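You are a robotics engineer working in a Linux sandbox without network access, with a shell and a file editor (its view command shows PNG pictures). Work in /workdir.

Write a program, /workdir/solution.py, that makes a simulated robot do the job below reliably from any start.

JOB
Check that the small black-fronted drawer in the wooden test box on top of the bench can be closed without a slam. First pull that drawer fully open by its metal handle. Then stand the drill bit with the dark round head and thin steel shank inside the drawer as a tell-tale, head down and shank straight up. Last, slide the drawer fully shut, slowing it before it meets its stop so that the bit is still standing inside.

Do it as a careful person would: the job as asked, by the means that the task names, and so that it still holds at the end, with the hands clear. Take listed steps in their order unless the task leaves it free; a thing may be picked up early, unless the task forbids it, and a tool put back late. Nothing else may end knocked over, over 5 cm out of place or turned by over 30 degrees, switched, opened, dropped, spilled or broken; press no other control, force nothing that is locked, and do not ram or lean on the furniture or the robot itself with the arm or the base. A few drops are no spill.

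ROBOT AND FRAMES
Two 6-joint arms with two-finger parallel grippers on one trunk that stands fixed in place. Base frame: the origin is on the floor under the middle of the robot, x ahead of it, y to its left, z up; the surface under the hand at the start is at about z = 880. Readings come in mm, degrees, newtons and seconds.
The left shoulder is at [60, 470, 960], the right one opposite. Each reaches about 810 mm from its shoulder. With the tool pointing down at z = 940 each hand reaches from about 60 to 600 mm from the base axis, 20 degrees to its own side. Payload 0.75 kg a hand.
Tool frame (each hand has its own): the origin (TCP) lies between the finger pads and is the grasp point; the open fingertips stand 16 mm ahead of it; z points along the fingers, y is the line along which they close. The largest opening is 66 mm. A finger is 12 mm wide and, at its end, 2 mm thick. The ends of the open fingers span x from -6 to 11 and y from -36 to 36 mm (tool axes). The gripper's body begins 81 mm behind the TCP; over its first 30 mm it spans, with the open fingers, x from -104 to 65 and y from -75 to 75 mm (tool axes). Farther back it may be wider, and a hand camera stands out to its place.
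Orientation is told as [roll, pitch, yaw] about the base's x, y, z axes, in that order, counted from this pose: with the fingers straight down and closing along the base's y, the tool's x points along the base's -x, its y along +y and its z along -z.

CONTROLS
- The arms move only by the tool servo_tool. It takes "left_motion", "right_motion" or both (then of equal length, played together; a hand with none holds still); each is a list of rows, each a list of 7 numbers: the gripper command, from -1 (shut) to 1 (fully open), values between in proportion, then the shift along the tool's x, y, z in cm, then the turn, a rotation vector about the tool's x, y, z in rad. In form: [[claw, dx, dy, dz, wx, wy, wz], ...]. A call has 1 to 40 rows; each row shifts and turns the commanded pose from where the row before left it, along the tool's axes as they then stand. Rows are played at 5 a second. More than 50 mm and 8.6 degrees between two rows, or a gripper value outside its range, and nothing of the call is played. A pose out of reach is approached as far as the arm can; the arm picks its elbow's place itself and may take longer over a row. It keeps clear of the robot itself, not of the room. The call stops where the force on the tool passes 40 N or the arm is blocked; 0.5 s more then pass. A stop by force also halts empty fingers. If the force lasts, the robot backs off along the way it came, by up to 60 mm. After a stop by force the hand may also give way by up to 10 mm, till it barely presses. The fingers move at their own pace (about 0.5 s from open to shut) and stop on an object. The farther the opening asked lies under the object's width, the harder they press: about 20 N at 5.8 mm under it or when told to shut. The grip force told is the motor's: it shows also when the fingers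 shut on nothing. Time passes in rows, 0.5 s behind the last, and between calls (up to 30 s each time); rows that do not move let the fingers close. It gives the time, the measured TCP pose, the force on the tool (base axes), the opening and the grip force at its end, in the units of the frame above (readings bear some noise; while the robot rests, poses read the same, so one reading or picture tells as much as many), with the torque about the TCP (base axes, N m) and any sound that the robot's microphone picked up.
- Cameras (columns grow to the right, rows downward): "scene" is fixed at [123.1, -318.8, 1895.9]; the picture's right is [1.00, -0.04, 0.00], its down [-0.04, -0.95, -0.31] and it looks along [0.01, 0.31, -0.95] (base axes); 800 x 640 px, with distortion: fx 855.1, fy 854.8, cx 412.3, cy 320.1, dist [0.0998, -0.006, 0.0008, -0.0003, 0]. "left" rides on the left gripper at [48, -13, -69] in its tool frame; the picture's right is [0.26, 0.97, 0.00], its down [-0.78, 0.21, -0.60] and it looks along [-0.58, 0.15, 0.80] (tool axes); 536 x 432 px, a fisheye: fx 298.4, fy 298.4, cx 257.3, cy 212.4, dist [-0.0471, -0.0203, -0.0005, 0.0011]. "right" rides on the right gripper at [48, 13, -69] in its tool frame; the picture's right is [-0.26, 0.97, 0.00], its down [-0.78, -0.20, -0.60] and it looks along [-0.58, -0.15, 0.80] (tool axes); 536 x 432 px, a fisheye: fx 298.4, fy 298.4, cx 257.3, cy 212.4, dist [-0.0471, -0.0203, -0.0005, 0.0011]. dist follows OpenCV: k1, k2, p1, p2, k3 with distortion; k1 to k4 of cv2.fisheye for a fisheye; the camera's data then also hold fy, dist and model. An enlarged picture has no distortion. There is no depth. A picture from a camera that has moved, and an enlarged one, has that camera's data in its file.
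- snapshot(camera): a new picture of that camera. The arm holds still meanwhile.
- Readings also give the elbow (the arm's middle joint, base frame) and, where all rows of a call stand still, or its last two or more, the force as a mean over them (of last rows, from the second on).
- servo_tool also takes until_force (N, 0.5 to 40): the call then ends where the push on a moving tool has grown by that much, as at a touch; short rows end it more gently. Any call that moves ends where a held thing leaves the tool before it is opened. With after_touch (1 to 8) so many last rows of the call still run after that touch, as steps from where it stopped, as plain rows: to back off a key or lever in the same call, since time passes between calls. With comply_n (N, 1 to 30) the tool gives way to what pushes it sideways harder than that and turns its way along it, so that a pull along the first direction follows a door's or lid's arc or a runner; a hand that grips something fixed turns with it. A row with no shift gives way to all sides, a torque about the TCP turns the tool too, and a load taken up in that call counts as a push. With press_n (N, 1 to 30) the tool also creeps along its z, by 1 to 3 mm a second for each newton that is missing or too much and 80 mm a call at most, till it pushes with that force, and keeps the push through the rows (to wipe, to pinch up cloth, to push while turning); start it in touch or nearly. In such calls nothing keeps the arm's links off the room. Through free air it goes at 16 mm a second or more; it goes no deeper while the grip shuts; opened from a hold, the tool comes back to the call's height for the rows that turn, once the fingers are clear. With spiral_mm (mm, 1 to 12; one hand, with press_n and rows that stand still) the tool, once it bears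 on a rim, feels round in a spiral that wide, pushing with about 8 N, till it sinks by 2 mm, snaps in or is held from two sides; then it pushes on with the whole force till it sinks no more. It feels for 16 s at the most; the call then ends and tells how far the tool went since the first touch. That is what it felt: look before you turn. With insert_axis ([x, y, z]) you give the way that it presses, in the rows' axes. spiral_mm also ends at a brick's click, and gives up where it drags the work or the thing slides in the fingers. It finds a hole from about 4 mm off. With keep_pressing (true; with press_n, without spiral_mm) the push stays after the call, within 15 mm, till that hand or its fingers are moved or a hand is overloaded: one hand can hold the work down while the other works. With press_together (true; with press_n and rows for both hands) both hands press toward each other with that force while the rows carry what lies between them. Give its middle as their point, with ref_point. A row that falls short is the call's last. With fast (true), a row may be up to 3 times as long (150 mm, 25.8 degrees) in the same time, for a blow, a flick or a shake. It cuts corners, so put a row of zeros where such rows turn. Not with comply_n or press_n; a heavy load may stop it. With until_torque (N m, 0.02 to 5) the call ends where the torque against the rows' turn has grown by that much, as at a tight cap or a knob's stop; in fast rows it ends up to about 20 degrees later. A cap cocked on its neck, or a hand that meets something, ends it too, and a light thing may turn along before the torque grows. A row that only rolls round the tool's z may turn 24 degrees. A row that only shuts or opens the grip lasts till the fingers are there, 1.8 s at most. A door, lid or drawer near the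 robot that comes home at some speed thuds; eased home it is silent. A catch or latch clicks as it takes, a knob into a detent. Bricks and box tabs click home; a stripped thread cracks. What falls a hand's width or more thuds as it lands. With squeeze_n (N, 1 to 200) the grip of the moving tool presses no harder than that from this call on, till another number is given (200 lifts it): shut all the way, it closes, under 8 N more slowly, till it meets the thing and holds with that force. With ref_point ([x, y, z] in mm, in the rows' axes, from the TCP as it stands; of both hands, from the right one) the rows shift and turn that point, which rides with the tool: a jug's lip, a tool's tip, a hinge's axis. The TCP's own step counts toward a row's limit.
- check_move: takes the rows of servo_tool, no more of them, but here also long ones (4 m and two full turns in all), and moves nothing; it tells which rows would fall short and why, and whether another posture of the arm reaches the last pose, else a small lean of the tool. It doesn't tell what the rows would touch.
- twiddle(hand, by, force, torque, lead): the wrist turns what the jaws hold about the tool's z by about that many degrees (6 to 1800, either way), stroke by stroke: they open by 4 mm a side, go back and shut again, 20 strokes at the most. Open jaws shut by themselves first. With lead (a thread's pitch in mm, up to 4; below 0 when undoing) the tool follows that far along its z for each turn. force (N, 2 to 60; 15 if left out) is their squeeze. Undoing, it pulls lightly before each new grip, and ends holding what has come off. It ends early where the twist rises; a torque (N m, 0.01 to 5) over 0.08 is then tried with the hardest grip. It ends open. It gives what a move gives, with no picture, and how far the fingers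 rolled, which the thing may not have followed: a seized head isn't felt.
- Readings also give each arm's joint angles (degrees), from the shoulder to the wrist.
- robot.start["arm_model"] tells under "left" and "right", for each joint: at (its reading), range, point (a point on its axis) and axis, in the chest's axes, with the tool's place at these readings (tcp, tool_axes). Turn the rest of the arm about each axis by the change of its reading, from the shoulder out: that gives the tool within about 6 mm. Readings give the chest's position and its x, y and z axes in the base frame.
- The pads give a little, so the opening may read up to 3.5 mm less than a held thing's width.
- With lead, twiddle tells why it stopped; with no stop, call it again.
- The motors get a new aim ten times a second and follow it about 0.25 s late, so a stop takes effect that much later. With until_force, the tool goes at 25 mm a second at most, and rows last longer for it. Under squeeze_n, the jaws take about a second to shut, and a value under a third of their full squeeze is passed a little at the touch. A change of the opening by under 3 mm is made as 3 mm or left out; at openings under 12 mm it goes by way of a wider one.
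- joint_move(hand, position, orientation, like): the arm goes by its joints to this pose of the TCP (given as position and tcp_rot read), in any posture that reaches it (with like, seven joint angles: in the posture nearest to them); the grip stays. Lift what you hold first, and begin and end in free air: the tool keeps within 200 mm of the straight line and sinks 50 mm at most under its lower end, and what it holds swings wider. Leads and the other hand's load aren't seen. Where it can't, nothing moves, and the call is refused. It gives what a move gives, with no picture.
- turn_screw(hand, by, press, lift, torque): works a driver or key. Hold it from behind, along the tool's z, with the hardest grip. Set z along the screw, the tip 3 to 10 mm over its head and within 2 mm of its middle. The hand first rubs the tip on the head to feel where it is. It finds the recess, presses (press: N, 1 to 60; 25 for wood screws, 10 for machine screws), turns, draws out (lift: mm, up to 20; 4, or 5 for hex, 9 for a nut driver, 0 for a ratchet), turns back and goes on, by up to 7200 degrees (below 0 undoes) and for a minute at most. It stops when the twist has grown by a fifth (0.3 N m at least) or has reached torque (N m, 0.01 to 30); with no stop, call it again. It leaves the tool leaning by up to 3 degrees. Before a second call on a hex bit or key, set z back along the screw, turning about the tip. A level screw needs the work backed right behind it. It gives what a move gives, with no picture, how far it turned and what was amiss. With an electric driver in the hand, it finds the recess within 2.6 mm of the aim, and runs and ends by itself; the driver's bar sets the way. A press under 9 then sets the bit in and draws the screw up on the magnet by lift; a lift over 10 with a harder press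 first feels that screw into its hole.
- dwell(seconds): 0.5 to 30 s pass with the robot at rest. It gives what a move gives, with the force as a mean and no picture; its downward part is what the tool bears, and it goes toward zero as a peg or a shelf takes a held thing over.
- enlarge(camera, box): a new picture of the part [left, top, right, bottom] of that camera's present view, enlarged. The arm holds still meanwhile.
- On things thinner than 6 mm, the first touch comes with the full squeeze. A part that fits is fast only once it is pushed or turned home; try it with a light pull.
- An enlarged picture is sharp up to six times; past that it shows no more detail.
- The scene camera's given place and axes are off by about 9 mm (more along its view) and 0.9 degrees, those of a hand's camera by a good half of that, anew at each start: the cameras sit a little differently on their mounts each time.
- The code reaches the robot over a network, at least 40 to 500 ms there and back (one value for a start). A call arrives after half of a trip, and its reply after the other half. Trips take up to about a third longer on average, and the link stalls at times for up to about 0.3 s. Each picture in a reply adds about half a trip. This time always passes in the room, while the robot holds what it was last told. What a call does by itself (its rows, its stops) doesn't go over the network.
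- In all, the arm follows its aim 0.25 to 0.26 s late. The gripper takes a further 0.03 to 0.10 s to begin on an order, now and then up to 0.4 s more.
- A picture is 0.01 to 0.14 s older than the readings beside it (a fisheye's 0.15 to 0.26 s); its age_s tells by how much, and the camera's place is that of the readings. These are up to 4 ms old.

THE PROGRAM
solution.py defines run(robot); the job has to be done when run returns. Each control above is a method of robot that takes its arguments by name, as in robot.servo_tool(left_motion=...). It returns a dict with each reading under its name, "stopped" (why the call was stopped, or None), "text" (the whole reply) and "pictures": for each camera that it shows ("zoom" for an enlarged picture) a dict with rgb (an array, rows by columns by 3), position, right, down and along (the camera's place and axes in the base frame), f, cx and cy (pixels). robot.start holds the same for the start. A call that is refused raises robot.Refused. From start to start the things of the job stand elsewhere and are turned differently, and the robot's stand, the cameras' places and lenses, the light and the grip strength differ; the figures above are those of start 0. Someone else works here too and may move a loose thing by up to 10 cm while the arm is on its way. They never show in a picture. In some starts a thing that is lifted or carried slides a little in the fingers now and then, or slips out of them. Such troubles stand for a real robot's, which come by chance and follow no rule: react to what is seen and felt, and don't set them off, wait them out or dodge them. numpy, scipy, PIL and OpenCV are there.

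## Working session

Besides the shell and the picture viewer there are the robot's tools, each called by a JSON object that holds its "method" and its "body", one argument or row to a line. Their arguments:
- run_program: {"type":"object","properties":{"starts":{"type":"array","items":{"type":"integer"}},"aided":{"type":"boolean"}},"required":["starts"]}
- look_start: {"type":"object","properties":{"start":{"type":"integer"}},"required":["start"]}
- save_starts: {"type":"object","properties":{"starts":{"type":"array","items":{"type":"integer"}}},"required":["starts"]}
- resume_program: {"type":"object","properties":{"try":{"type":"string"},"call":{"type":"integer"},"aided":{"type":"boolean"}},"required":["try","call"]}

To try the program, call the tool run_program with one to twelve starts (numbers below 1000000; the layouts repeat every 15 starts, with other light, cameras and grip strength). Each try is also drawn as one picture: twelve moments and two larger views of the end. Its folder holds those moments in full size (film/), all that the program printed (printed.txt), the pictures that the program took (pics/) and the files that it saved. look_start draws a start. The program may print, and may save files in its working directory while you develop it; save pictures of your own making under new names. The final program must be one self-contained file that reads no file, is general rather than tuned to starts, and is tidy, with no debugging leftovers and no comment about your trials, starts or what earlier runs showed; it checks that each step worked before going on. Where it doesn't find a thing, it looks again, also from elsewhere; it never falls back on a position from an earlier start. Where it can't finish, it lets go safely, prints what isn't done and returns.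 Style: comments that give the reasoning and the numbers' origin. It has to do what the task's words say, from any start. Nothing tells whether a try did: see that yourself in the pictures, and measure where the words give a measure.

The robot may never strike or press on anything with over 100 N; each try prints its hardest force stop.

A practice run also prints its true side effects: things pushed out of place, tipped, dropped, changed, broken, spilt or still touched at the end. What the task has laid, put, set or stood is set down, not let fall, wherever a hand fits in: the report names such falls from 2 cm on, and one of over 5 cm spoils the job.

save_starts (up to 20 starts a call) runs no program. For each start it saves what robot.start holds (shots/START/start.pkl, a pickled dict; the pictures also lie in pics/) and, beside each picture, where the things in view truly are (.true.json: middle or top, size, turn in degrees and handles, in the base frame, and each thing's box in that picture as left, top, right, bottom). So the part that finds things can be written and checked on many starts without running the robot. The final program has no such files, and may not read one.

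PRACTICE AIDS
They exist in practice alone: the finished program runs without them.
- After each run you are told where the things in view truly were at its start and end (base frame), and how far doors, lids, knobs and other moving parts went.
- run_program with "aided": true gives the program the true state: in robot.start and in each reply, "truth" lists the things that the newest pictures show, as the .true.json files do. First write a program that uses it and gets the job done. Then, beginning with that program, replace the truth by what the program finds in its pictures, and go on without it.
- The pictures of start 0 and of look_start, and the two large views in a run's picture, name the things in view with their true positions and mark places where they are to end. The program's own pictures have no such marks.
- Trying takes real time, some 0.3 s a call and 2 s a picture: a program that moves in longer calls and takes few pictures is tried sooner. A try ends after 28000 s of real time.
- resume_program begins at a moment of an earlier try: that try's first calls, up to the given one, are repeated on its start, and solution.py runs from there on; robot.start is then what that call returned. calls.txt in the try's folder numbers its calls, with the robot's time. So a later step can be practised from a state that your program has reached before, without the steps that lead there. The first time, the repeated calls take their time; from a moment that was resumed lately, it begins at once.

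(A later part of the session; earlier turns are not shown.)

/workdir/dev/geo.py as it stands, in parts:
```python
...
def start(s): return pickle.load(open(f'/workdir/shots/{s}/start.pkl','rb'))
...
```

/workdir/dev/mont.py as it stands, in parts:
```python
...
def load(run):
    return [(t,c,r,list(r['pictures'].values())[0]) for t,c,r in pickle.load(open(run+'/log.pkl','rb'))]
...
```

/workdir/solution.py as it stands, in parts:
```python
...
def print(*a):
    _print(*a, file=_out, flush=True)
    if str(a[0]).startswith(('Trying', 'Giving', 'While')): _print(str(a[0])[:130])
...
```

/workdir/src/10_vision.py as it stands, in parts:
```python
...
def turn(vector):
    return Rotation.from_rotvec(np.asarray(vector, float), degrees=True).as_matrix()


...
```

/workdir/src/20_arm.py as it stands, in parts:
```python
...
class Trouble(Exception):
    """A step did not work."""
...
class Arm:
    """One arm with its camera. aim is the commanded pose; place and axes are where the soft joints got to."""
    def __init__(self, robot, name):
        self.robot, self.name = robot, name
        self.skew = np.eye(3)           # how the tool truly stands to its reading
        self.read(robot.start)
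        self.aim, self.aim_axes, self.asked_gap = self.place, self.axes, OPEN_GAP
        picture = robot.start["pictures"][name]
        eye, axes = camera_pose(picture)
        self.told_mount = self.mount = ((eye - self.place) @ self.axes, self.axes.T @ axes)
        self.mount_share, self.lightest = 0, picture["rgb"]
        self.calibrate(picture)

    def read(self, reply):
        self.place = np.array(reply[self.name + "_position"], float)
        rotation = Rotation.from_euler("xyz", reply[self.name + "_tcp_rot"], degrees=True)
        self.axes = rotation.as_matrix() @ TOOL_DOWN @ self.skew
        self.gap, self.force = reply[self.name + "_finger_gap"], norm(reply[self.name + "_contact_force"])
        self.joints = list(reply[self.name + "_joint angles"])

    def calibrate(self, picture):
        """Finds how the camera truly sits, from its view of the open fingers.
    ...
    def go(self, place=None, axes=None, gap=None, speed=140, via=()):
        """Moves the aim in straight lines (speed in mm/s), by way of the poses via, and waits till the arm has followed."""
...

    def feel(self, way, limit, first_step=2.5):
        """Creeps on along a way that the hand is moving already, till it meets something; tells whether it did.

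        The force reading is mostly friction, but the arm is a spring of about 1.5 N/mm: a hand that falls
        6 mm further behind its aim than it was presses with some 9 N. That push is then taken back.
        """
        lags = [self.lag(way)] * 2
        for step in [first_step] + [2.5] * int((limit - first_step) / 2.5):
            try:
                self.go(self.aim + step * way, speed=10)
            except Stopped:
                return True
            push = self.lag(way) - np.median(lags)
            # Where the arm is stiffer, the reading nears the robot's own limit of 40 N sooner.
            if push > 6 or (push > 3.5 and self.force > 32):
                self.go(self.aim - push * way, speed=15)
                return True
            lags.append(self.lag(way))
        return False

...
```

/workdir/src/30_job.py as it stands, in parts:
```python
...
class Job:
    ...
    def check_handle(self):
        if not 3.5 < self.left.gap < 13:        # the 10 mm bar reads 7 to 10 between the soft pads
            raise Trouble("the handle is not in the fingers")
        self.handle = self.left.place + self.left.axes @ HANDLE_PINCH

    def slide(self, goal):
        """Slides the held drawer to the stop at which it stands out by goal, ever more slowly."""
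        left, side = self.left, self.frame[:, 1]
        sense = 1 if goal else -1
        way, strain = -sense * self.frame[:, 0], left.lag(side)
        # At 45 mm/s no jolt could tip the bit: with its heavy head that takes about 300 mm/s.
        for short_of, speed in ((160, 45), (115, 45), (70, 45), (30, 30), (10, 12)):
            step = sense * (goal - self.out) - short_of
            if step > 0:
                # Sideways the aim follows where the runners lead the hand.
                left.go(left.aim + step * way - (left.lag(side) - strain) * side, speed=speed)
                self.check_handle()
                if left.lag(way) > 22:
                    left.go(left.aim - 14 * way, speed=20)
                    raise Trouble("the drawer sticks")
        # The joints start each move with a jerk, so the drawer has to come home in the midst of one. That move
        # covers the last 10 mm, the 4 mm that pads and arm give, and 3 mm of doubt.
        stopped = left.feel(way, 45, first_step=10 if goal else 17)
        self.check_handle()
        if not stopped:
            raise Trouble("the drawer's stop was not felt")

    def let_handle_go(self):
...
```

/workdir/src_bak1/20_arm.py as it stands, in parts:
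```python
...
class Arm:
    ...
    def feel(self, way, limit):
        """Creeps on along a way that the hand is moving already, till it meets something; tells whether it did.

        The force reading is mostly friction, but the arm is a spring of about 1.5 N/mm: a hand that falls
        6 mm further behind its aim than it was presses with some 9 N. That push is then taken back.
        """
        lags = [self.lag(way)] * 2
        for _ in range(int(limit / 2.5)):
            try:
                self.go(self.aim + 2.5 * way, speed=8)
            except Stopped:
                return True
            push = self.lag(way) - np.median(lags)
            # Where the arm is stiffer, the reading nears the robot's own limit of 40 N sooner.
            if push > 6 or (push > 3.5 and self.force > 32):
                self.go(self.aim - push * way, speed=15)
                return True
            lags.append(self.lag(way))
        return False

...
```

```bash
cd /workdir && for s in 139 145 147 148; do echo == $s; tail -n 22 runs/029_start$s/trace.txt | cut -c1-220; done; cat dev/harness.py; cat dev/resume.py
```

```text
== 139
 83 L lower_to<grip_handle     t131 p[207.5  54.5 969.5] lag[ 1.1  0.9 -5.4] r0.6 F[ 0 -2  6] g43.7 f0
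 84   front err[-5.7 -1.6 -5.9] rot[0.  0.1 0.3] panel 55/55 handle 38/40 220.0
      trued left err[-5.6 -1.8 -5.8] skew[-0.6  0.1 -1.2]
 85 L lower_to<grip_handle     t134 p[226.   55.  954.4] lag[ 0.3  0.2 -5. ] r0.6 F[-1 -1  5] g43.7 f0
 86   front err[-6.5 -0.9 -4. ] rot[ 0.4 -0.2  0.5] panel 51/51 handle 35/40 220.0
      trued left err[-6.5 -1.1 -4.1] skew[-0.3 -0.6 -1. ]
 87 L bring<grip_handle        t136 p[237.3  56.2 948.1] lag[ 1.4  0.9 -5.5] r1.0 F[-2 -3  6] g43.7 f0
 88 L grip_handle<move_drawer  t137 p[239.1  56.3 948.9] lag[-0.4  0.8 -6.3] r1.1 F[-1 -2  8] g9.8 f33
 89 L slide<move_drawer        t139 p[293.8  56.2 949.5] lag[ 6.3  0.9 -6.9] r1.1 F[-8 11  4] g9.8 f33
 90 L slide<move_drawer        t141 p[346.5  55.8 950. ] lag[ 5.3  1.2 -7.4] r1.0 F[-9 14  4] g9.8 f33
 91 L slide<move_drawer        t143 p[391.6  55.5 950.7] lag[ 4.2  1.1 -8.1] r0.9 F[-11  15   4] g9.8 f33
 92 L slide<move_drawer        t146 p[430.5  55.5 951.1] lag[ 4.2  0.8 -8.5] r0.9 F[-12  14   4] g9.8 f33
 93 L slide<move_drawer        t148 p[450.   55.2 951.3] lag[ 4.7  1.1 -8.7] r0.8 F[-13  16   3] g9.8 f33
   !! 94 None ['heard: thud']
 94 L feel<slide               t151 p[461.6  55.1 951.2] lag[10.1  1.2 -8.6] r0.5 F[-26  27   5] g9.8 f33
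 95 L feel<slide               t152 p[461.5  55.1 951.2] lag[ 4.8  1.2 -8.6] r0.6 F[-10   5  12] g9.8 f33
 96 L let_handle_go<move_drawer t154 p[461.1  55.1 951.5] lag[ 5.2  1.2 -8.9] r0.4 F[-2  3  0] g43.7 f0
 97 L withdraw<let_handle_go   t156 p[463.5  57.  955. ] lag[ 2.8 -0.7  4.5] r0.4 F[-9 15 -6] g43.7 f0
 98 L withdraw<let_handle_go   t159 p[ 413.1   54.4 1009.4] lag[-1.5  1.9 15.2] r1.1 F[ 10 -16   0] g43.7 f0
 99   front err[-5.4 -3.3 -1.6] rot[-1.2 -0.2 -1. ] panel 44/45 handle 34/40 -0.0
      trued left err[-5.7 -1.2 -1.7] skew[-0.1  0.9 -1.1]
The drawer was opened fully and eased shut again with the bit standing in it.
== 145
 90 L lower_to<grip_handle     t148 p[129.9  98.5 965.3] lag[-0.6 -1.5 -5.8] r0.9 F[-2 -3  6] g43.7 f0
 91   front err[ -1.5 -10.2   5. ] rot[-0.   0.8 -0.4] panel 49/49 handle 21/40 219.9
      trued left err[ -1.4 -10.1   5.3] skew[1.8 2.2 1.1]
 92 L bring<grip_handle        t150 p[144.3  97.2 957.1] lag[-1.2 -0.4 -6. ] r0.7 F[-2 -2  7] g43.7 f0
 93 L grip_handle<move_drawer  t151 p[144.1  97.2 956.2] lag[-1.  -0.4 -5.1] r0.7 F[-3 -1  6] g9.9 f21
 94 L slide<move_drawer        t154 p[199.8  97.  954.3] lag[ 1.  -0.2 -3.2] r0.8 F[-4 -9  6] g7.6 f21
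 95 L slide<move_drawer        t156 p[243.   97.3 954.2] lag[ 4.8 -0.7 -3.1] r0.6 F[-7  9 -1] g7.6 f21
 96 L slide<move_drawer        t158 p[290.9  97.3 954.2] lag[ 5.6 -0.4 -3.1] r0.6 F[-8  9  1] g7.6 f21
 97 L slide<move_drawer        t160 p[332.8  97.6 954. ] lag[ 4.6 -0.7 -2.9] r0.6 F[-10   9   0] g7.6 f21
 98 L slide<move_drawer        t163 p[350.8  97.7 954. ] lag[ 5.6 -0.5 -2.9] r0.6 F[-9  7  0] g7.6 f21
   !! 99 None ['heard: thud']
 99 L feel<slide               t165 p[365.7  97.5 953.9] lag[ 7.7 -0.3 -2.8] r0.6 F[-18  18   3] g7.6 f21
100 L feel<slide               t167 p[366.   97.4 953.6] lag[ 9.9 -0.2 -2.5] r0.7 F[-21  21   1] g7.6 f21
101 L feel<slide               t168 p[366.5  96.8 952.5] lag[11.9  0.4 -1.4] r0.8 F[-23  20   2] g7.2 f21
102 L feel<slide               t169 p[366.9  96.6 952. ] lag[14.   0.6 -0.9] r0.9 F[-24  17   3] g7.2 f21
103 L feel<slide               t171 p[367.1  96.4 951.9] lag[ 7.5  0.8 -0.8] r0.8 F[-11   1   7] g6.8 f21
104 L let_handle_go<move_drawer t172 p[373.6  99.5 953.2] lag[ 1.  -2.3 -2.1] r0.2 F[-5  5  3] g43.3 f0
105 L withdraw<let_handle_go   t173 p[373.5 100.1 954.4] lag[ 1.1 -2.9  6.8] r0.9 F[-4  6 -6] g43.7 f0
106 L withdraw<let_handle_go   t176 p[ 323.3  100.3 1014.3] lag[-3.3 -3.1 12. ] r1.6 F[ 2  0 -9] g44.1 f0
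107   front err[-2.3 -5.1  6.9] rot[ 1.5 -1.2  0.8] panel 37/37 handle 34/40 -0.0
      trued left err[-3.4 -7.3  5.9] skew[2.9 0.5 0.7]
The drawer was opened fully and eased shut again with the bit standing in it.
== 147
 85 L lower_to<grip_handle     t147 p[118.4 166.5 970.2] lag[ 0.2  1.2 -5. ] r0.6 F[-1 -2  7] g43.7 f0
 86   front err[ 3.2 12.4 -4.2] rot[-0.4 -0.4  0.4] panel 32/32 handle 32/40 220.0
      trued left err[ 3.1 12.4 -4.4] skew[-2.2 -4.  -1.8]
 87 L lower_to<grip_handle     t150 p[134.9 169.2 955.6] lag[ 0.1  0.2 -4.9] r0.8 F[-1  1  6] g43.7 f0
 88   front err[ 3.  13.4 -3.8] rot[-0.3  0.1  0.2] panel 27/28 handle 34/40 220.0
      trued left err[ 3.  13.4 -3.7] skew[-2.3 -3.9 -1.5]
 89 L bring<grip_handle        t152 p[147.2 170.5 948. ] lag[ 0.5  0.8 -4.9] r0.9 F[-3 -2  6] g43.7 f0
 90 L grip_handle<move_drawer  t153 p[148.3 170.5 948.4] lag[-0.6  0.8 -5.3] r0.9 F[-2 -4  8] g9.8 f31
 91 L slide<move_drawer        t156 p[205.7 170.7 947.8] lag[-0.4  0.6 -4.7] r1.1 F[-4 -3  9] g9.8 f31
 92 L slide<move_drawer        t158 p[246.7 170.3 947.6] lag[ 3.8  1.2 -4.5] r1.2 F[-7  8  1] g9.8 f31
 93 L slide<move_drawer        t160 p[294.5 169.8 947.5] lag[ 5.2  1.3 -4.4] r1.2 F[-8  8  1] g9.8 f31
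 94 L slide<move_drawer        t162 p[336.6 169.5 947.4] lag[ 4.5  1.1 -4.3] r0.9 F[-10   9   1] g9.8 f31
 95 L slide<move_drawer        t165 p[357.  169.5 947.2] lag[ 3.4  0.8 -4.1] r0.8 F[-12   9   2] g9.8 f31
   !! 96 None ['heard: thud']
 96 L feel<slide               t168 p[367.1 168.8 947.2] lag[10.3  1.5 -4.1] r1.0 F[-24  16   4] g9.8 f32
 97 L feel<slide               t169 p[367.  168.9 947.3] lag[ 3.5  1.4 -4.2] r1.0 F[-9  4  7] g9.8 f31
 98 L let_handle_go<move_drawer t171 p[366.3 169.1 947.3] lag[ 4.2  1.2 -4.2] r1.1 F[-1  3 -2] g43.7 f0
 99 L withdraw<let_handle_go   t172 p[370.1 171.1 951.5] lag[ 0.4 -0.8  3.8] r0.5 F[-5  7 -6] g43.7 f0
100 L withdraw<let_handle_go   t175 p[ 316.3  171.4 1010.6] lag[-0.4 -1.1  9.8] r1.5 F[ 2  1 -8] g43.7 f0
101   front err[-2.   9.  -5.6] rot[-1.7  0.3 -0.9] panel 42/42 handle 34/40 -0.0
      trued left err[-1.6 11.8 -5.3] skew[-2.7 -2.  -1.2]
The drawer was opened fully and eased shut again with the bit standing in it.
== 148
 87   front err[-8.2  0.4 -2.4] rot[-0.1 -0.1  0.3] panel 56/56 handle 37/40 220.0
      trued left err[-8.2  0.3 -2.5] skew[-2.6  0.7  2. ]
 88 L lower_to<grip_handle     t129 p[223.1  54.8 959.3] lag[ 0.6  2.5 -6.6] r0.8 F[-2 -4  7] g43.7 f0
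 89   front err[-7.6  1.6 -2.8] rot[-0.3  0.  -0.2] panel 52/52 handle 37/40 220.0
      trued left err[-7.6  1.7 -2.7] skew[-2.6  1.   2. ]
 90 L bring<grip_handle        t131 p[237.2  57.2 950.5] lag[ 0.4  3.6 -7.4] r0.9 F[-2 -2  7] g43.7 f0
 91 L grip_handle<move_drawer  t132 p[238.2  57.3 949.4] lag[-0.6  3.5 -6.3] r0.9 F[-1 -2  8] g9.5 f33
 92 L slide<move_drawer        t135 p[293.1  57.5 950. ] lag[ 5.6  3.3 -6.9] r1.0 F[-9 11  2] g9.5 f33
 93 L slide<move_drawer        t137 p[343.2  57.2 950.2] lag[ 6.7  3.8 -7.1] r0.9 F[-11  13   1] g9.5 f33
 94 L slide<move_drawer        t139 p[389.9  57.  950.6] lag[ 6.1  3.7 -7.5] r0.8 F[-10  13   1] g9.1 f33
 95 L slide<move_drawer        t141 p[430.2  57.2 950.9] lag[ 5.3  3.3 -7.8] r0.9 F[-14  14   2] g9.1 f33
 96 L slide<move_drawer        t143 p[449.1  57.  951.1] lag[ 5.5  3.7 -8. ] r1.0 F[-14  14   3] g9.1 f33
   !! 97 None ['heard: thud']
 97 L feel<slide               t146 p[463.5  57.  949.8] lag[ 8.1  3.7 -6.7] r1.0 F[-25  24   2] g7.6 f33
   !! 98 stopped in row 3 (left hand): the force on the tool passed its limit at 40 N (the readings are from after the stop); the commanded pose is now the measured one []
 98 L feel<slide               t147 p[463.5  56.8 950. ] lag[0. 0. 0.] r0.0 F[ 2 -6  6] g7.6 f33
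 99 L let_handle_go<move_drawer t148 p[463.6  56.5 950. ] lag[-0.1  0.3  0. ] r0.1 F[ 3 -5  3] g44.5 f0
100 L withdraw<let_handle_go   t149 p[462.8  56.9 952.5] lag[ 0.7 -0.1  5.5] r0.7 F[-8 12 -6] g44.5 f0
101 L withdraw<let_handle_go   t151 p[ 413.4   54.4 1011.1] lag[-3.7  2.9 12.7] r1.1 F[ 13 -18   1] g44.5 f0
102   front err[-4.9 -0.6  1.8] rot[-1.  -1.1 -0.6] panel 43/43 handle 35/40 -0.0
      trued left err[-6.1  1.   1. ] skew[-1.6  2.2  2.2]
The drawer was opened fully and eased shut again with the bit standing in it.


# ======================= development harness
import pickle, sys, time
np.set_printoptions(suppress=True, precision=1, linewidth=200)
_run = run
LOG = []
_out = open('trace.txt', 'w'); _print = print
def print(*a):
    _print(*a, file=_out, flush=True)
    if str(a[0]).startswith(('Trying', 'Giving', 'While')): _print(str(a[0])[:130])
TRUTH = {}
def _who():
    f = sys._getframe(2); names = []
    while f and len(names) < 3:
        if f.f_code.co_name not in ('call', 'go', '<listcomp>', 'look', '_look', 'run', '_run'): names.append(f.f_code.co_name)
        f = f.f_back
    return '<'.join(names[:2])
class _Robot:
    def __init__(self, robot):
        self._r = robot; self.start = robot.start; self.Refused = robot.Refused; self.n = 0
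        self._t(robot.start)
    def _t(self, r):
        for t in r.get('truth') or []: TRUTH[t['name']] = t
    def __getattr__(self, k):
        def call(**kw):
            self.n += 1
            r = getattr(self._r, k)(**kw); self._t(r); self.last = r
            extra = [l for l in r['text'].split('\n') if 'sound' in l.lower() or 'hear' in l.lower() or 'short' in l.lower() or 'reach' in l.lower()]
            if extra or r.get('stopped'): print('   !!', self.n, r.get('stopped'), extra)
            return r
        return call
_go = Arm.go
def _go2(self, *a, **k):
    who = _who()
    try: _go(self, *a, **k)
    finally:
        r = self.robot.last; self.gf = r[self.name + "_grip_force"]
        print('%3d %s %-24s t%.0f p%s lag%s r%.1f F%s g%.1f f%.0f' % (self.robot.n, self.name[0].upper(), who, r['time_s'], self.place, self.aim - self.place,
              norm(turn_of(self.aim_axes @ self.axes.T)), np.round(r[self.name + '_contact_force']).astype(int), self.gap, self.gf))
Arm.go = _go2
_look0 = Arm.look
def _look(self):
    v = _look0(self); r = self.robot.last; pic = dict(r['pictures'][self.name])
    pic['rgb'] = cv2.imencode('.png', pic['rgb'])[1]
    LOG.append(dict(n=self.robot.n, hand=self.name, who=_who(), pic=pic, eye=v.eye, axes=v.axes, place=self.place, tool=self.axes, gap=self.gap, truth=r.get('truth'), fits=[], share=self.mount_share))
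    return v
Arm.look = _look
_ff = fit_front
def fit_front(*a, **k):
    f = _ff(*a, **k)
    if f and LOG:
        LOG[-1]['fits'].append(('front', f.place, f.axes, f.edges, f.hits, f.visible))
        H = np.array(TRUTH['test drawer']['handles'][0]) if 'test drawer' in TRUTH else 0
        pn = f.edges[:, 0] > FRONT_X - 1
        print('%3d   front err%s rot%s panel %d/%d handle %d/%d' % (LOG[-1]['n'], f.place - H, turn_of(f.axes), f.hits[pn].sum(), f.visible[pn].sum(), f.hits[~pn].sum(), f.visible[~pn].sum()), 'test drawer' in TRUTH and TRUTH['test drawer']['now'])
    else: print('      front none')
    return f
_tu = Arm.true_up
def _tu2(self, *a):
    p = _tu(self, *a); H = np.array(TRUTH['test drawer']['handles'][0]) if 'test drawer' in TRUTH else 0
    print('      trued %s err%s skew%s' % (self.name, p - H, turn_of(self.skew))); return p
Arm.true_up = _tu2
def _logged(view, f):
    A = swing(Z, f.axis); E = bit_outline((view.eye - f.place) @ A)
    _, _, o, fd, vis = match(view, E, f.place, A, 4)
    t = TRUTH.get('26 mm cup bit')
    if likeness(f) > 0.85:
        LOG[-1]['fits'].append(('bit', f.place, A, E, (fd > 0) & (np.abs(o) < 2), vis))
        e = f.place + (34.5 - FOOT) * f.axis - (t['centre'] if t else 0)
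        print('%3d   bit err%s ax%s head %.2f shank %.2f' % (LOG[-1]['n'], e, f.axis * 57.3, f.head, f.shank), t and (t['centre'], t['tilt']))
    return f
_fs, _fl = fit_standing, fit_lying
def fit_standing(view, *a): return _logged(view, _fs(view, *a))
def fit_lying(view, *a): return _logged(view, _fl(view, *a))
_cg, _cb, _sd, _fh = Job.choose_grip, Job.check_bit, Job.set_down, fit_head
def _cg2(self, *a):
    grip = _cg(self, *a); print("plan r%.1f %s h%d t%d H%d room%.1f s%d" % grip); return grip
Job.choose_grip = _cg2
SHARES = []
def fit_head(*a):
    b = _fh(*a); SHARES.append(b.head); return b
def _cb2(self):
    SHARES.clear(); _cb(self); t = TRUTH.get('26 mm cup bit') or dict(centre=0, tilt=-1)
    print("held", self.held.place, "%.1f H%.0f" % (self.held_tilt(), self.held_height()), "foot", self.foot(), "share %.2f" % max(SHARES), t['centre'], t['tilt'])
Job.check_bit = _cb2
def _sd2(self, spot, grip):
    print("place r%.1f %s h%d t%d H%d room%.1f s%d" % grip, spot); _sd(self, spot, grip)
Job.set_down = _sd2
_ft = Arm.fold_to
def _ft2(self, *a):
    _ft(self, *a); print('fold', self.place, self.joints, self.robot.last['time_s'], self.robot.last['text'][:200].replace(chr(10), '|'))
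Arm.fold_to = _ft2
# forced drops, to practise the recovery: DROP = (number of the carry, fraction of the way)
DROP = None
_carry = Job.carry
def _carry2(self, foot, grip, speed, via=()):
    self.carries = getattr(self, 'carries', 0) + 1
    if DROP and self.carries == DROP[0]:
        r = self.right; rng = np.random.default_rng(int(abs(r.place[0]) * 10))
        axes = self.frame @ leaning(grip.heading, grip.tilt)
        place = self.to_base(foot) - axes @ (self.held.place - FOOT * self.held.axis)
        if via: r.go(*self.carrying_pose(via[1], grip), via=[self.carrying_pose(via[0], grip)])
        r.go(r.aim + DROP[1] * (place - r.aim) + DROP[2] * Z, axes @ turn([rng.uniform(-8, 8), rng.choice([-1, 1]) * rng.uniform(*DROP[3]), 0]))
        r.go(gap=30); r.go(gap=0); raise Stopped('forced drop')
    return _carry(self, foot, grip, speed, via)
Job.carry = _carry2
def run(robot):
    try: _run(_Robot(robot))
    except Exception as e:
        import traceback; print(traceback.format_exc()); _print('EXC', repr(e)[:200])
    finally: pickle.dump(LOG, open('log.pkl', 'wb'))

def resumed(robot):
    """Builds a Job at a resumed moment, from the truth."""
    R = _Robot(robot); st = dict(R.servo_tool(left_motion=[[1]+[0]*6]*2, right_motion=[[1]+[0]*6]*2)); st['pictures'] = {}
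    for c in ('scene', 'left', 'right'): st['pictures'].update(R.snapshot(camera=c)['pictures'])
    R.start = st; job = Job(R); t = TRUTH['test drawer']
    job.frame = np.eye(3); job.handle = np.array(t['handles'][0], float); job.shut = job.origin = job.handle + t['now'] * X
    return job
```

```bash
cd /workdir && ls dev runs | tail -60; cat dev/th.py; cat dev/build.sh; tail -12 runs/029_start139/calls.txt | cut -c1-200; for d in runs/028* runs/027*; do echo $d; head -c 1500 $d/printed.txt; done
```

```text
014_start6
015_start6
016_start6
017_start6
018_start5
019_start1
019_start10
019_start11
019_start12
019_start13
019_start14
019_start6
019_start8
019_start9
020_start0
021_start15
021_start22
021_start26
022_start16
022_start17
022_start18
022_start19
022_start20
022_start22
023_start101
023_start102
023_start103
023_start104
023_start105
023_start106
023_start107
023_start108
023_start109
023_start110
023_start111
023_start112
024_start109
024_start116
024_start120
024_start121
024_start122
024_start123
024_start128
024_start131
025_start123
026_start123
027_start123
028_start123
029_start138
029_start139
029_start140
029_start141
029_start142
029_start143
029_start144
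029_start145
029_start147
029_start148
029_start149
029_start152
import sys,re,glob; sys.path.insert(0,'/workdir/dev')
from show import *
for d in sorted(sum((glob.glob('/workdir/runs/%s*'%a) for a in sys.argv[1:]),[])):
    run,st=re.search(r'(\d+)_start(\d+)',d).groups()
    L=[e for e in entries(run+'.'+st) if e['who'].startswith('check_bit') and 4<e['gap']<13]
    H=[(np.array(m[1].split(),float),float(m[2]),float(m[3])) for m in re.finditer(r'held \[(.*?)\] (\S+) H(\d+)',open(d+'/trace.txt').read())]
    if len(L)!=len(H): print(d,len(L),len(H)); continue
    o=[]
    for i in range(1,len(L)):
        e=L[i]
        if 'pick_bit' in e['who'] and 'pick_bit' not in L[i-1]['who']: continue
        v=view(e);p,A=e['place'],e['tool'];old,t,_=H[i-1];ax=-np.array([np.sin(np.radians(t)),0,np.cos(np.radians(t))])
        heads=old+grid(np.arange(-24,33,2),[0],np.arange(-24,41,2))
        spots=[p+A@old]+dark_spots(v,heads@A.T+p,1)
        b=max((fit_head(v,s,A@ax) for s in spots),key=likeness)
        s0=Fit(v,head_outline,p+A@old,swing(Z,A@ax),[1]*6,()).clear_share()
        dl=(b.place-p)@A-old
        if b.head<.85 or norm(dl)>3: o.append('n%d new%.2f old%.2f d%s'%(e['n'],b.head,s0,np.round(dl).astype(int).tolist()))
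    print(run,st,'; '.join(o))
#!/bin/bash
cd /workdir
if [ "$1" = final ]; then cat src/*.py > solution.py; else cat src/*.py dev/harness.py > solution.py; [ -n "$1" ] && echo "DROP = $1" >> solution.py; fi
python3 -m py_compile solution.py && wc -l solution.py
88 137.1 s servo_tool
89 139.4 s servo_tool
90 141.4 s servo_tool
91 143.3 s servo_tool
92 145.5 s servo_tool
93 148.1 s servo_tool
94 150.8 s servo_tool
95 152.0 s servo_tool
96 154.5 s servo_tool
97 155.9 s servo_tool
98 158.6 s servo_tool
99 158.7 s snapshot
runs/028_start123
8 2.5 2 of 40 from 19.7, end 0.3..4.8
20 99 0 of 30 from 19.9, end 1.1..4.1
14 99 0 of 40 from 19.4, end 1.4..5.6
9 99 0 of 40 from 19.4, end 0.3..5.7
Traceback (most recent call last):
  File "solution.py", line 1177, in run
    a.go(a.aim+19*X,speed=30)
    ~~~~^^^^^^^^^^^^^^^^^^^^^
  File "solution.py", line 494, in go
    raise Stopped(reply["stopped"])
<run_path>.Stopped: stopped in row 4 (left hand): the force on the tool passed its limit at 40 N (the readings are from after the stop); the commanded pose is now the measured one
runs/027_start123
```

```bash
cd /workdir && cat > dev/exp_thud.py <<'EOF'

def run(robot):
    a = Arm.__new__(Arm); a.robot, a.name, a.skew = robot, 'left', np.eye(3)
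    last = {}
    class R:
        def servo_tool(self, **k):
            r = robot.servo_tool(**k); last['thud'] = last.get('thud') or 'thud' in r['text']; return r
    r = robot.servo_tool(left_motion=[[-1, 0, 0, 0, 0, 0, 0]]); a.read(r); a.robot = R()
    a.aim, a.aim_axes, a.asked_gap = a.place + [5, 0, 0], a.axes, 0
    t = [t for t in robot.snapshot(camera='scene')['truth'] if t['name'] == 'test drawer'][0]
    stop = a.place[0] + t['now']
    rng = np.random.default_rng(1); res = {}
    for i in range(N):
        for d, v in CONFIGS:
            try:
                dd = d + rng.uniform(-2, 2)
                a.go(a.aim + (stop - dd - 25 - 5 - a.aim[0]) * X, speed=45)
                a.go(a.aim + (stop - dd + 5 - a.aim[0]) * X, speed=14)
                last['thud'] = False; d0 = stop - a.place[0]
                a.go(a.aim + (d0 + 4.5) * X, speed=v)
                res.setdefault((d, v), []).append((last['thud'], a.place[0] - stop, d0))
            except Stopped as e:
                print('stopped', d, v)
        if i % 4 == 3:
            a.go(a.aim - 25 * X, speed=30); a.go(a.aim + 15 * X, speed=30)
            t = [t for t in robot.snapshot(camera='scene')['truth'] if t['name'] == 'test drawer'][0]
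            stop = a.place[0] + t['now']
    for k, v in res.items():
        v = np.array(v); print(k, int(v[:, 0].sum()), 'of', len(v), 'end %.1f..%.1f' % (v[:, 1].min(), v[:, 1].max()), 'from %.1f' % v[:, 2].mean())
EOF
cat src/10_vision.py src/20_arm.py dev/exp_thud.py > solution.py; echo "N=12; CONFIGS=[(10,10),(20,10),(30,10),(10,2.5),(10,5),(20,20),(30,15),(10,15)]" >> solution.py
```

```text
(no output)
```

{"method": "resume_program", "body": {
  "try": "029_start139",
  "call": 93,
  "aided": true
}}

```text
start 139: the program ran to its end; ended at 1072 s after 301 calls; force stops 4, the hardest at 40 N; side effects: runner tester drawer is still touched; picture: runs/030_start139/film.png
truly, at the start (base frame, mm): test drawer middle [623.0, 60.0, 937.0], slid to 0.0 (shut 0.0, open 220.0); 26 mm cup bit middle [391.0, -118.0, 914.0], turned 97.0 degrees; blank plaque middle [389.0, -219.0, 889.0], turned -90.0 degrees; runner tester switch middle [497.0, -140.0, 978.0], turned to -0.0 degrees (shut 0.0, open 90.0); runner tester zero button middle [503.0, -140.0, 920.0], slid to -0.0 (shut 0.0, open 5.0); grooved carcass middle [470.0, 402.0, 927.0], turned 180.0 degrees; branding press ram middle [569.0, -410.0, 1043.0], slid to -0.0 (shut 0.0, open 44.0)
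truly, at the end (base frame, mm): test drawer middle [614.0, 60.0, 937.0], slid to 9.6 (shut 0.0, open 220.0); 26 mm cup bit middle [626.0, 66.0, 953.0], turned 121.0 degrees; runner tester zero button middle [503.0, -140.0, 920.0], slid to -0.0 (shut 0.0, open 5.0); runner tester switch middle [497.0, -140.0, 978.0], turned to -0.0 degrees (shut 0.0, open 90.0); blank plaque middle [389.0, -219.0, 889.0], turned -90.0 degrees; dowels drawer middle [544.0, -6.0, 716.0], slid to 0.0 (shut 0.0, open 336.0); branding press ram middle [569.0, -410.0, 1043.0], slid to -0.0 (shut 0.0, open 44.0); grooved carcass middle [470.0, 402.0, 927.0], turned 180.0 degrees; die heater switch middle [447.0, -565.0, 928.0], turned to -0.0 degrees (shut 0.0, open 90.0); branding press lever middle [573.0, -465.0, 1280.0], turned to -0.0 degrees (shut 0.0, open 80.0); screws drawer middle [544.0, -6.0, 533.0], slid to 0.0 (shut 0.0, open 336.0)
truly, parts that move: test drawer slides from 0 (shut) to 220 (open) mm: 0 at the start, 0 to 220 on the way, 9.6 at the end; runner tester switch turns from 0 (shut) to 90 (open) degrees: -0 at the start, -0 to -0 on the way, -0 at the end; runner tester zero button slides from 0 (shut) to 5 (open) mm: -0 at the start, -0 to -0 on the way, -0 at the end; branding press ram slides from 0 (shut) to 44 (open) mm: -0 at the start, -0 to -0 on the way, -0 at the end; dowels drawer slides from 0 (shut) to 336 (open) mm: 0 at the start, 0 to 0 on the way, 0 at the end; screws drawer slides from 0 (shut) to 336 (open) mm: 0 at the start, 0 to 0 on the way, 0 at the end; die heater switch turns from 0 (shut) to 90 (open) degrees: -0 at the start, -0 to -0 on the way, -0 at the end; branding press lever turns from 0 (shut) to 80 (open) degrees: -0 at the start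, -0 to -0 on the way, -0 at the end
stopped 30 10
stopped 20 10
stopped 10 10
stopped 10 10
(10, 10) 7 of 10 end 0.4..4.4 from 13.2
(20, 10) 7 of 11 end 0.8..4.2 from 22.2
(30, 10) 7 of 11 end 0.9..4.3 from 33.2
(10, 2.5) 2 of 12 end 1.1..4.5 from 12.2
(10, 5) 1 of 12 end 1.1..4.7 from 12.5
(20, 20) 12 of 12 end 1.2..4.7 from 23.1
(30, 15) 12 of 12 end 1.3..4.9 from 33.6
(10, 15) 11 of 12 end 1.4..4.8 from 13.0
```

```bash
cd /workdir && python3 - <<'EOF'
s=open('dev/exp_thud.py').read()
s=s.replace("for d, v in CONFIGS:","for d, v, step, roll in CONFIGS:")
s=s.replace("""                a.go(a.aim + (d0 + 4.5) * X, speed=v)
                res.setdefault((d, v), [])""","""                n = int(np.ceil((d0 + 3.5) / step)); A0 = a.aim_axes
                for j in range(n):
                    a.go(a.aim + (d0 + 3.5) / n * X, turn(roll * Y / n) @ a.aim_axes, speed=v)
                thud = last['thud']; end = a.place[0]
                if roll: a.go(a.aim - 15 * X, A0, speed=20)
                last['thud'] = thud; a.place = np.array([end, 0, 0])
                res.setdefault((d, v, step, roll), [])""")
s=s.replace("print('stopped', d, v)","print('stopped', d, v, step, roll); a.aim_axes = AX")
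s=s.replace("    rng = np","    AX = a.axes\n    rng = np")
open('dev/exp_thud.py','w').write(s)
EOF
cat src/10_vision.py src/20_arm.py dev/exp_thud.py > solution.py; echo "N=20; CONFIGS=[(8,8,2.5,0),(8,4,1.5,0),(8,5,99,0),(8,3.5,99,0),(8,2,99,0),(8,5,99,8),(8,5,99,-8)]" >> solution.py
```

```text
(no output)
```

{"method": "resume_program", "body": {
  "try": "029_start139",
  "call": 93,
  "aided": true
}}

```text
start 139: the program crashed; ended at 971 s after 376 calls; force stops 27, the hardest at 43 N; side effects: runner tester drawer is still touched; picture: runs/031_start139/film.png
truly, at the start (base frame, mm): test drawer middle [623.0, 60.0, 937.0], slid to 0.0 (shut 0.0, open 220.0); 26 mm cup bit middle [391.0, -118.0, 914.0], turned 97.0 degrees; blank plaque middle [389.0, -219.0, 889.0], turned -90.0 degrees; runner tester switch middle [497.0, -140.0, 978.0], turned to -0.0 degrees (shut 0.0, open 90.0); runner tester zero button middle [503.0, -140.0, 920.0], slid to -0.0 (shut 0.0, open 5.0); grooved carcass middle [470.0, 402.0, 927.0], turned 180.0 degrees; branding press ram middle [569.0, -410.0, 1043.0], slid to -0.0 (shut 0.0, open 44.0)
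truly, at the end (base frame, mm): test drawer middle [590.0, 60.0, 937.0], slid to 33.2 (shut 0.0, open 220.0); runner tester zero button middle [503.0, -140.0, 920.0], slid to -0.0 (shut 0.0, open 5.0); blank plaque middle [389.0, -219.0, 889.0], turned -90.0 degrees; runner tester switch middle [497.0, -140.0, 978.0], turned to -0.0 degrees (shut 0.0, open 90.0); dowels drawer middle [544.0, -6.0, 716.0], slid to 0.0 (shut 0.0, open 336.0); branding press ram middle [569.0, -410.0, 1043.0], slid to -0.0 (shut 0.0, open 44.0); grooved carcass middle [470.0, 402.0, 927.0], turned 180.0 degrees; die heater switch middle [447.0, -565.0, 928.0], turned to -0.0 degrees (shut 0.0, open 90.0); branding press lever middle [573.0, -465.0, 1280.0], turned to -0.0 degrees (shut 0.0, open 80.0); screws drawer middle [544.0, -6.0, 533.0], slid to 0.0 (shut 0.0, open 336.0)
truly, parts that move: test drawer slides from 0 (shut) to 220 (open) mm: 0 at the start, 0 to 42.8 on the way, 33.2 at the end; runner tester switch turns from 0 (shut) to 90 (open) degrees: -0 at the start, -0 to -0 on the way, -0 at the end; runner tester zero button slides from 0 (shut) to 5 (open) mm: -0 at the start, -0 to -0 on the way, -0 at the end; branding press ram slides from 0 (shut) to 44 (open) mm: -0 at the start, -0 to -0 on the way, -0 at the end; dowels drawer slides from 0 (shut) to 336 (open) mm: 0 at the start, 0 to 0 on the way, 0 at the end; die heater switch turns from 0 (shut) to 90 (open) degrees: -0 at the start, -0 to -0 on the way, -0 at the end; branding press lever turns from 0 (shut) to 80 (open) degrees: -0 at the start, -0 to -0 on the way, -0 at the end; screws drawer slides from 0 (shut) to 336 (open) mm: 0 at the start, 0 to 0 on the way, 0 at the end
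stopped 8 5 99 8
stopped 8 2 99 0
stopped 8 5 99 8
stopped 8 4 1.5 0
stopped 8 5 99 8
stopped 8 5 99 -8
stopped 8 2 99 0
stopped 8 5 99 8
stopped 8 5 99 -8
stopped 8 8 2.5 0
stopped 8 4 1.5 0
stopped 8 5 99 0
stopped 8 3.5 99 0
stopped 8 2 99 0
stopped 8 5 99 8
stopped 8 5 99 -8
stopped 8 8 2.5 0
stopped 8 4 1.5 0
stopped 8 5 99 0
stopped 8 2 99 0
stopped 8 5 99 8
stopped 8 5 99 -8
stopped 8 8 2.5 0
stopped 8 2 99 0
stopped 8 5 99 8
stopped 8 5 99 -8
Traceback (most recent call last):
  File "solution.py", line 628, in run
    a.go(a.aim - 25 * X, speed=30); a.go(a.aim + 15 * X, speed=30)
                                    ~~~~^^^^^^^^^^^^^^^^^^^^^^^^^^
  File "solution.py", line 494, in go
    raise Stopped(reply["stopped"])
<run_path>.Stopped: stopped in row 4 (left hand): the force on the tool passed its limit at 40 N (the readings are from after the stop); the commanded pose is now the measured one
```

```bash
cd /workdir && cat > dev/exp_thud.py <<'EOF'

def run(robot):
    a = Arm.__new__(Arm); a.robot, a.name, a.skew = robot, 'left', np.eye(3)
    last = {}
    class R:
        def servo_tool(self, **k):
            r = robot.servo_tool(**k); last['thud'] = last.get('thud') or 'thud' in r['text']; return r
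    r = robot.servo_tool(left_motion=[[-1, 0, 0, 0, 0, 0, 0]]); a.read(r); a.robot = R()
    a.aim, a.aim_axes, a.asked_gap = a.place + [5, 0, 0], a.axes, 0
    def now(): return [t for t in robot.snapshot(camera='left')['truth'] if t['name'] == 'test drawer'][0]['now']
    P0, AX = a.place, a.axes; stop = a.place[0] + now()
    rng = np.random.default_rng(1); res = {}; stops = 0
    try:
      for i in range(N):
        for d, v, step, roll in CONFIGS:
            try:
                dd = d + rng.uniform(-2, 2)
                a.go([stop - dd - 25 - 5, P0[1], P0[2] - 3], AX, speed=45)
                a.go(gap=16); a.go(gap=0)
                a.go(a.aim + (stop - dd + 3 - a.aim[0]) * X, speed=14)
                last['thud'] = False; d0 = now(); stop = a.place[0] + d0
                n = int(np.ceil((d0 + 3) / step))
                for j in range(n):
                    a.go(a.aim + (d0 + 3) / n * X, turn(roll * Y / n) @ a.aim_axes, speed=v)
                res.setdefault((d, v, step, roll), []).append((last['thud'], a.place[0] - stop, d0))
            except Stopped as e:
                stops += 1
    finally:
      print('stops', stops)
      for k, v in res.items():
        v = np.array(v); print(k, int(v[:, 0].sum()), 'of', len(v), 'home', (v[:, 1] > 0).sum(), 'end %.1f..%.1f' % (v[:, 1].min(), v[:, 1].max()), 'from %.1f' % v[:, 2].mean())
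EOF
cat src/10_vision.py src/20_arm.py dev/exp_thud.py > solution.py; echo "N=20; CONFIGS=[(8,8,2.5,0),(8,4,1.5,0),(8,5,99,0),(8,3.5,99,0),(8,2,99,0),(8,5,99,6),(8,5,99,-6)]" >> solution.py
```

```text
(no output)
```

{"method": "resume_program", "body": {
  "try": "029_start139",
  "call": 93,
  "aided": true
}}

```text
start 139: the program ran to its end; ended at 1581 s after 838 calls; force stops 48, the hardest at 40 N; side effects: runner tester drawer is still touched; picture: runs/032_start139/film.png
truly, at the start (base frame, mm): test drawer middle [623.0, 60.0, 937.0], slid to 0.0 (shut 0.0, open 220.0); 26 mm cup bit middle [391.0, -118.0, 914.0], turned 97.0 degrees; blank plaque middle [389.0, -219.0, 889.0], turned -90.0 degrees; runner tester switch middle [497.0, -140.0, 978.0], turned to -0.0 degrees (shut 0.0, open 90.0); runner tester zero button middle [503.0, -140.0, 920.0], slid to -0.0 (shut 0.0, open 5.0); grooved carcass middle [470.0, 402.0, 927.0], turned 180.0 degrees; branding press ram middle [569.0, -410.0, 1043.0], slid to -0.0 (shut 0.0, open 44.0)
truly, at the end (base frame, mm): test drawer middle [623.0, 60.0, 937.0], slid to -0.0 (shut 0.0, open 220.0); runner tester zero button middle [503.0, -140.0, 920.0], slid to -0.0 (shut 0.0, open 5.0); runner tester switch middle [497.0, -140.0, 978.0], turned to -0.0 degrees (shut 0.0, open 90.0); blank plaque middle [389.0, -219.0, 889.0], turned -90.0 degrees; dowels drawer middle [544.0, -6.0, 716.0], slid to 0.0 (shut 0.0, open 336.0); branding press ram middle [569.0, -410.0, 1043.0], slid to -0.0 (shut 0.0, open 44.0); grooved carcass middle [470.0, 402.0, 927.0], turned 180.0 degrees; die heater switch middle [447.0, -565.0, 928.0], turned to -0.0 degrees (shut 0.0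, open 90.0); branding press lever middle [573.0, -465.0, 1280.0], turned to -0.0 degrees (shut 0.0, open 80.0); screws drawer middle [544.0, -6.0, 533.0], slid to 0.0 (shut 0.0, open 336.0)
truly, parts that move: test drawer slides from 0 (shut) to 220 (open) mm: 0 at the start, 0 to 54.7 on the way, -0 at the end; runner tester switch turns from 0 (shut) to 90 (open) degrees: -0 at the start, -0 to -0 on the way, -0 at the end; runner tester zero button slides from 0 (shut) to 5 (open) mm: -0 at the start, -0 to -0 on the way, -0 at the end; branding press ram slides from 0 (shut) to 44 (open) mm: -0 at the start, -0 to -0 on the way, -0 at the end; dowels drawer slides from 0 (shut) to 336 (open) mm: 0 at the start, 0 to 0 on the way, 0 at the end; die heater switch turns from 0 (shut) to 90 (open) degrees: -0 at the start, -0 to -0 on the way, -0 at the end; branding press lever turns from 0 (shut) to 80 (open) degrees: -0 at the start, -0 to -0 on the way, -0 at the end; screws drawer slides from 0 (shut) to 336 (open) mm: 0 at the start, 0 to 0 on the way, 0 at the end
stops 48
(8, 8, 2.5, 0) 2 of 16 home 16 end 0.0..0.8 from 10.6
(8, 4, 1.5, 0) 1 of 13 home 13 end 0.1..0.7 from 6.4
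(8, 5, 99, 0) 1 of 13 home 13 end 0.1..0.6 from 5.1
(8, 3.5, 99, 0) 0 of 15 home 15 end 0.1..0.5 from 9.7
(8, 2, 99, 0) 0 of 11 home 11 end 0.1..0.7 from 4.9
(8, 5, 99, 6) 0 of 10 home 3 end -0.5..1.1 from 4.8
(8, 5, 99, -6) 6 of 14 home 14 end 0.4..2.2 from 10.8
```

```bash
cd /workdir && python3 - <<'EOF'
s=open('dev/exp_thud.py').read()
s=s.replace("""                stops += 1""","""                stops += 1
                if d0: res.setdefault((d, v, step, roll), []).append((last['thud'], a.place[0] - stop, d0))""")
s=s.replace("                dd = d","                d0 = 0; dd = d").replace("P0[2] - 3]","P0[2]]")
open('dev/exp_thud.py','w').write(s)
EOF
cat src/10_vision.py src/20_arm.py dev/exp_thud.py > solution.py; echo "N=40; CONFIGS=[(6,3,2.5,0),(6,3,99,0),(6,1.5,2.5,0),(6,1.5,99,0)]" >> solution.py
```

```text
(no output)
```

{"method": "resume_program", "body": {
  "try": "029_start139",
  "call": 93,
  "aided": true
}}

```text
start 139: the program ran to its end; ended at 2266 s after 1038 calls; force stops 42, the hardest at 40 N; side effects: runner tester drawer is still touched; picture: runs/033_start139/film.png
truly, at the start (base frame, mm): test drawer middle [623.0, 60.0, 937.0], slid to 0.0 (shut 0.0, open 220.0); 26 mm cup bit middle [391.0, -118.0, 914.0], turned 97.0 degrees; blank plaque middle [389.0, -219.0, 889.0], turned -90.0 degrees; runner tester switch middle [497.0, -140.0, 978.0], turned to -0.0 degrees (shut 0.0, open 90.0); runner tester zero button middle [503.0, -140.0, 920.0], slid to -0.0 (shut 0.0, open 5.0); grooved carcass middle [470.0, 402.0, 927.0], turned 180.0 degrees; branding press ram middle [569.0, -410.0, 1043.0], slid to -0.0 (shut 0.0, open 44.0)
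truly, at the end (base frame, mm): test drawer middle [623.0, 60.0, 937.0], slid to -0.0 (shut 0.0, open 220.0); runner tester zero button middle [503.0, -140.0, 920.0], slid to -0.0 (shut 0.0, open 5.0); runner tester switch middle [497.0, -140.0, 978.0], turned to -0.0 degrees (shut 0.0, open 90.0); blank plaque middle [389.0, -219.0, 889.0], turned -90.0 degrees; dowels drawer middle [544.0, -6.0, 716.0], slid to 0.0 (shut 0.0, open 336.0); branding press ram middle [569.0, -410.0, 1043.0], slid to -0.0 (shut 0.0, open 44.0); grooved carcass middle [470.0, 402.0, 927.0], turned 180.0 degrees; die heater switch middle [447.0, -565.0, 928.0], turned to -0.0 degrees (shut 0.0, open 90.0); branding press lever middle [573.0, -465.0, 1280.0], turned to -0.0 degrees (shut 0.0, open 80.0); screws drawer middle [544.0, -6.0, 533.0], slid to 0.0 (shut 0.0, open 336.0)
truly, parts that move: test drawer slides from 0 (shut) to 220 (open) mm: 0 at the start, 0 to 50.7 on the way, -0 at the end; runner tester switch turns from 0 (shut) to 90 (open) degrees: -0 at the start, -0 to -0 on the way, -0 at the end; runner tester zero button slides from 0 (shut) to 5 (open) mm: -0 at the start, -0 to -0 on the way, -0 at the end; branding press ram slides from 0 (shut) to 44 (open) mm: -0 at the start, -0 to -0 on the way, -0 at the end; dowels drawer slides from 0 (shut) to 336 (open) mm: 0 at the start, 0 to 0 on the way, 0 at the end; die heater switch turns from 0 (shut) to 90 (open) degrees: -0 at the start, -0 to -0 on the way, -0 at the end; branding press lever turns from 0 (shut) to 80 (open) degrees: -0 at the start, -0 to -0 on the way, -0 at the end; screws drawer slides from 0 (shut) to 336 (open) mm: 0 at the start, 0 to 0 on the way, 0 at the end
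stops 42
(6, 3, 2.5, 0) 1 of 30 home 28 end -0.1..0.9 from 6.2
(6, 3, 99, 0) 5 of 32 home 31 end 0.0..0.7 from 8.4
(6, 1.5, 2.5, 0) 2 of 32 home 32 end 0.0..0.8 from 7.4
(6, 1.5, 99, 0) 2 of 32 home 32 end 0.1..0.7 from 7.8
```

{"method": "resume_program", "body": {
  "try": "029_start147",
  "call": 95,
  "aided": true
}}

```text
start 147: the program ran to its end; ended at 2488 s after 1177 calls; force stops 4, the hardest at 40 N; side effects: runner tester drawer is still touched; picture: runs/034_start147/film.png
truly, at the start (base frame, mm): test drawer middle [523.0, 160.0, 937.0], slid to 0.0 (shut 0.0, open 220.0); 26 mm cup bit middle [308.0, -256.0, 914.0], turned 130.0 degrees; runner tester switch middle [397.0, -40.0, 978.0], turned to -0.0 degrees (shut 0.0, open 90.0); runner tester zero button middle [403.0, -40.0, 920.0], slid to -0.0 (shut 0.0, open 5.0); branding press ram middle [469.0, -310.0, 1043.0], slid to -0.0 (shut 0.0, open 44.0); grooved carcass middle [370.0, 502.0, 927.0], turned 180.0 degrees; blank plaque middle [289.0, -407.0, 889.0], turned -90.0 degrees; dowels drawer middle [444.0, 94.0, 716.0], slid to 0.0 (shut 0.0, open 336.0); die heater switch middle [347.0, -465.0, 928.0], turned to -0.0 degrees (shut 0.0, open 90.0)
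truly, at the end (base frame, mm): test drawer middle [523.0, 160.0, 937.0], slid to -0.0 (shut 0.0, open 220.0); runner tester zero button middle [403.0, -40.0, 920.0], slid to -0.0 (shut 0.0, open 5.0); runner tester switch middle [397.0, -40.0, 978.0], turned to -0.0 degrees (shut 0.0, open 90.0); dowels drawer middle [444.0, 94.0, 716.0], slid to 0.0 (shut 0.0, open 336.0); branding press ram middle [469.0, -310.0, 1043.0], slid to -0.0 (shut 0.0, open 44.0); grooved carcass middle [370.0, 502.0, 927.0], turned 180.0 degrees; blank plaque middle [289.0, -407.0, 889.0], turned -90.0 degrees; die heater switch middle [347.0, -465.0, 928.0], turned to -0.0 degrees (shut 0.0, open 90.0); branding press lever middle [473.0, -365.0, 1280.0], turned to -0.0 degrees (shut 0.0, open 80.0); screws drawer middle [444.0, 94.0, 533.0], slid to 0.0 (shut 0.0, open 336.0)
truly, parts that move: test drawer slides from 0 (shut) to 220 (open) mm: 0 at the start, 0 to 220 on the way, -0 at the end; runner tester switch turns from 0 (shut) to 90 (open) degrees: -0 at the start, -0 to -0 on the way, -0 at the end; runner tester zero button slides from 0 (shut) to 5 (open) mm: -0 at the start, -0 to -0 on the way, -0 at the end; branding press ram slides from 0 (shut) to 44 (open) mm: -0 at the start, -0 to -0 on the way, -0 at the end; dowels drawer slides from 0 (shut) to 336 (open) mm: 0 at the start, 0 to 0 on the way, 0 at the end; die heater switch turns from 0 (shut) to 90 (open) degrees: -0 at the start, -0 to -0 on the way, -0 at the end; screws drawer slides from 0 (shut) to 336 (open) mm: 0 at the start, 0 to 0 on the way, 0 at the end; latches drawer slides from 0 (shut) to 336 (open) mm: 0 at the start, 0 to 0 on the way, 0 at the end
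stops 4
(6, 3, 2.5, 0) 0 of 39 home 32 end 0.0..0.5 from 4.4
(6, 3, 99, 0) 0 of 37 home 34 end 0.0..0.6 from 4.6
(6, 1.5, 2.5, 0) 0 of 40 home 38 end 0.0..0.8 from 4.9
(6, 1.5, 99, 0) 0 of 40 home 37 end 0.0..0.7 from 4.5
```

```bash
cd /workdir && python3 - <<'EOF'
p='src/20_arm.py'; s=open(p).read()
s=s.replace("def feel(self, way, limit, first_step=2.5):","def feel(self, way, limit, speed=10):")
s=s.replace("""        for step in [first_step] + [2.5] * int((limit - first_step) / 2.5):
            try:
                self.go(self.aim + step * way, speed=10)""","""        for _ in range(int(limit / 2.5)):
            try:
                self.go(self.aim + 2.5 * way, speed=speed)""")
s=s.replace("""        self.skew = np.eye(3)           # how the tool truly stands to its reading
""","""        self.skew = np.eye(3)           # how the tool truly stands to its reading
        self.thuds = 0                  # heard during this arm's moves
""")
s=s.replace("""        self.joints = list(reply[self.name + "_joint angles"])
""","""        self.joints = list(reply[self.name + "_joint angles"])
        self.thuds += "heard: thud" in reply["text"]
""")
open(p,'w').write(s)
p='src/30_job.py'; s=open(p).read()
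s=s.replace("""        # The joints start each move with a jerk, so the drawer has to come home in the midst of one. That move
        # covers the last 10 mm, the 4 mm that pads and arm give, and 3 mm of doubt.
        stopped = left.feel(way, 45, first_step=10 if goal else 17)
        self.check_handle()
        if not stopped:
            raise Trouble("the drawer's stop was not felt")
""","""        # The joints move in jerks of several times the speed asked, and the stop is heard from about 30 mm/s on.
        for tries_left in (2, 1, 0):
            thuds = left.thuds
            stopped = left.feel(way, 45, speed=3)
            self.check_handle()
            if not stopped:
                raise Trouble("the drawer's stop was not felt")
            if left.thuds == thuds:
                return
            print("The drawer was heard at its stop.")
            if tries_left:
                left.go(left.aim - 32 * way, speed=15)
                left.go(left.aim + 14 * way, speed=10)      # takes up the joints' slack again
""")
open(p,'w').write(s)
EOF
grep -n "heard" -r runs/029_start139/trace.txt; python3 -c "
import pickle;d=pickle.load(open('/workdir/shots/0/start.pkl','rb'));print(list(d.keys()))"; dev/build.sh
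```

```text
112:   !! 94 None ['heard: thud']
['stopped', 'text', 'time_s', 'left_position', 'left_tcp_rot', 'left_contact_force', 'left_torque', 'left_finger_gap', 'left_grip_force', 'left_joint angles', 'left_elbow', 'right_position', 'right_tcp_rot', 'right_contact_force', 'right_torque', 'right_finger_gap', 'right_grip_force', 'right_joint angles', 'right_elbow', 'chest position', 'chest axes', 'pictures', 'arm_model']
1284 solution.py
```

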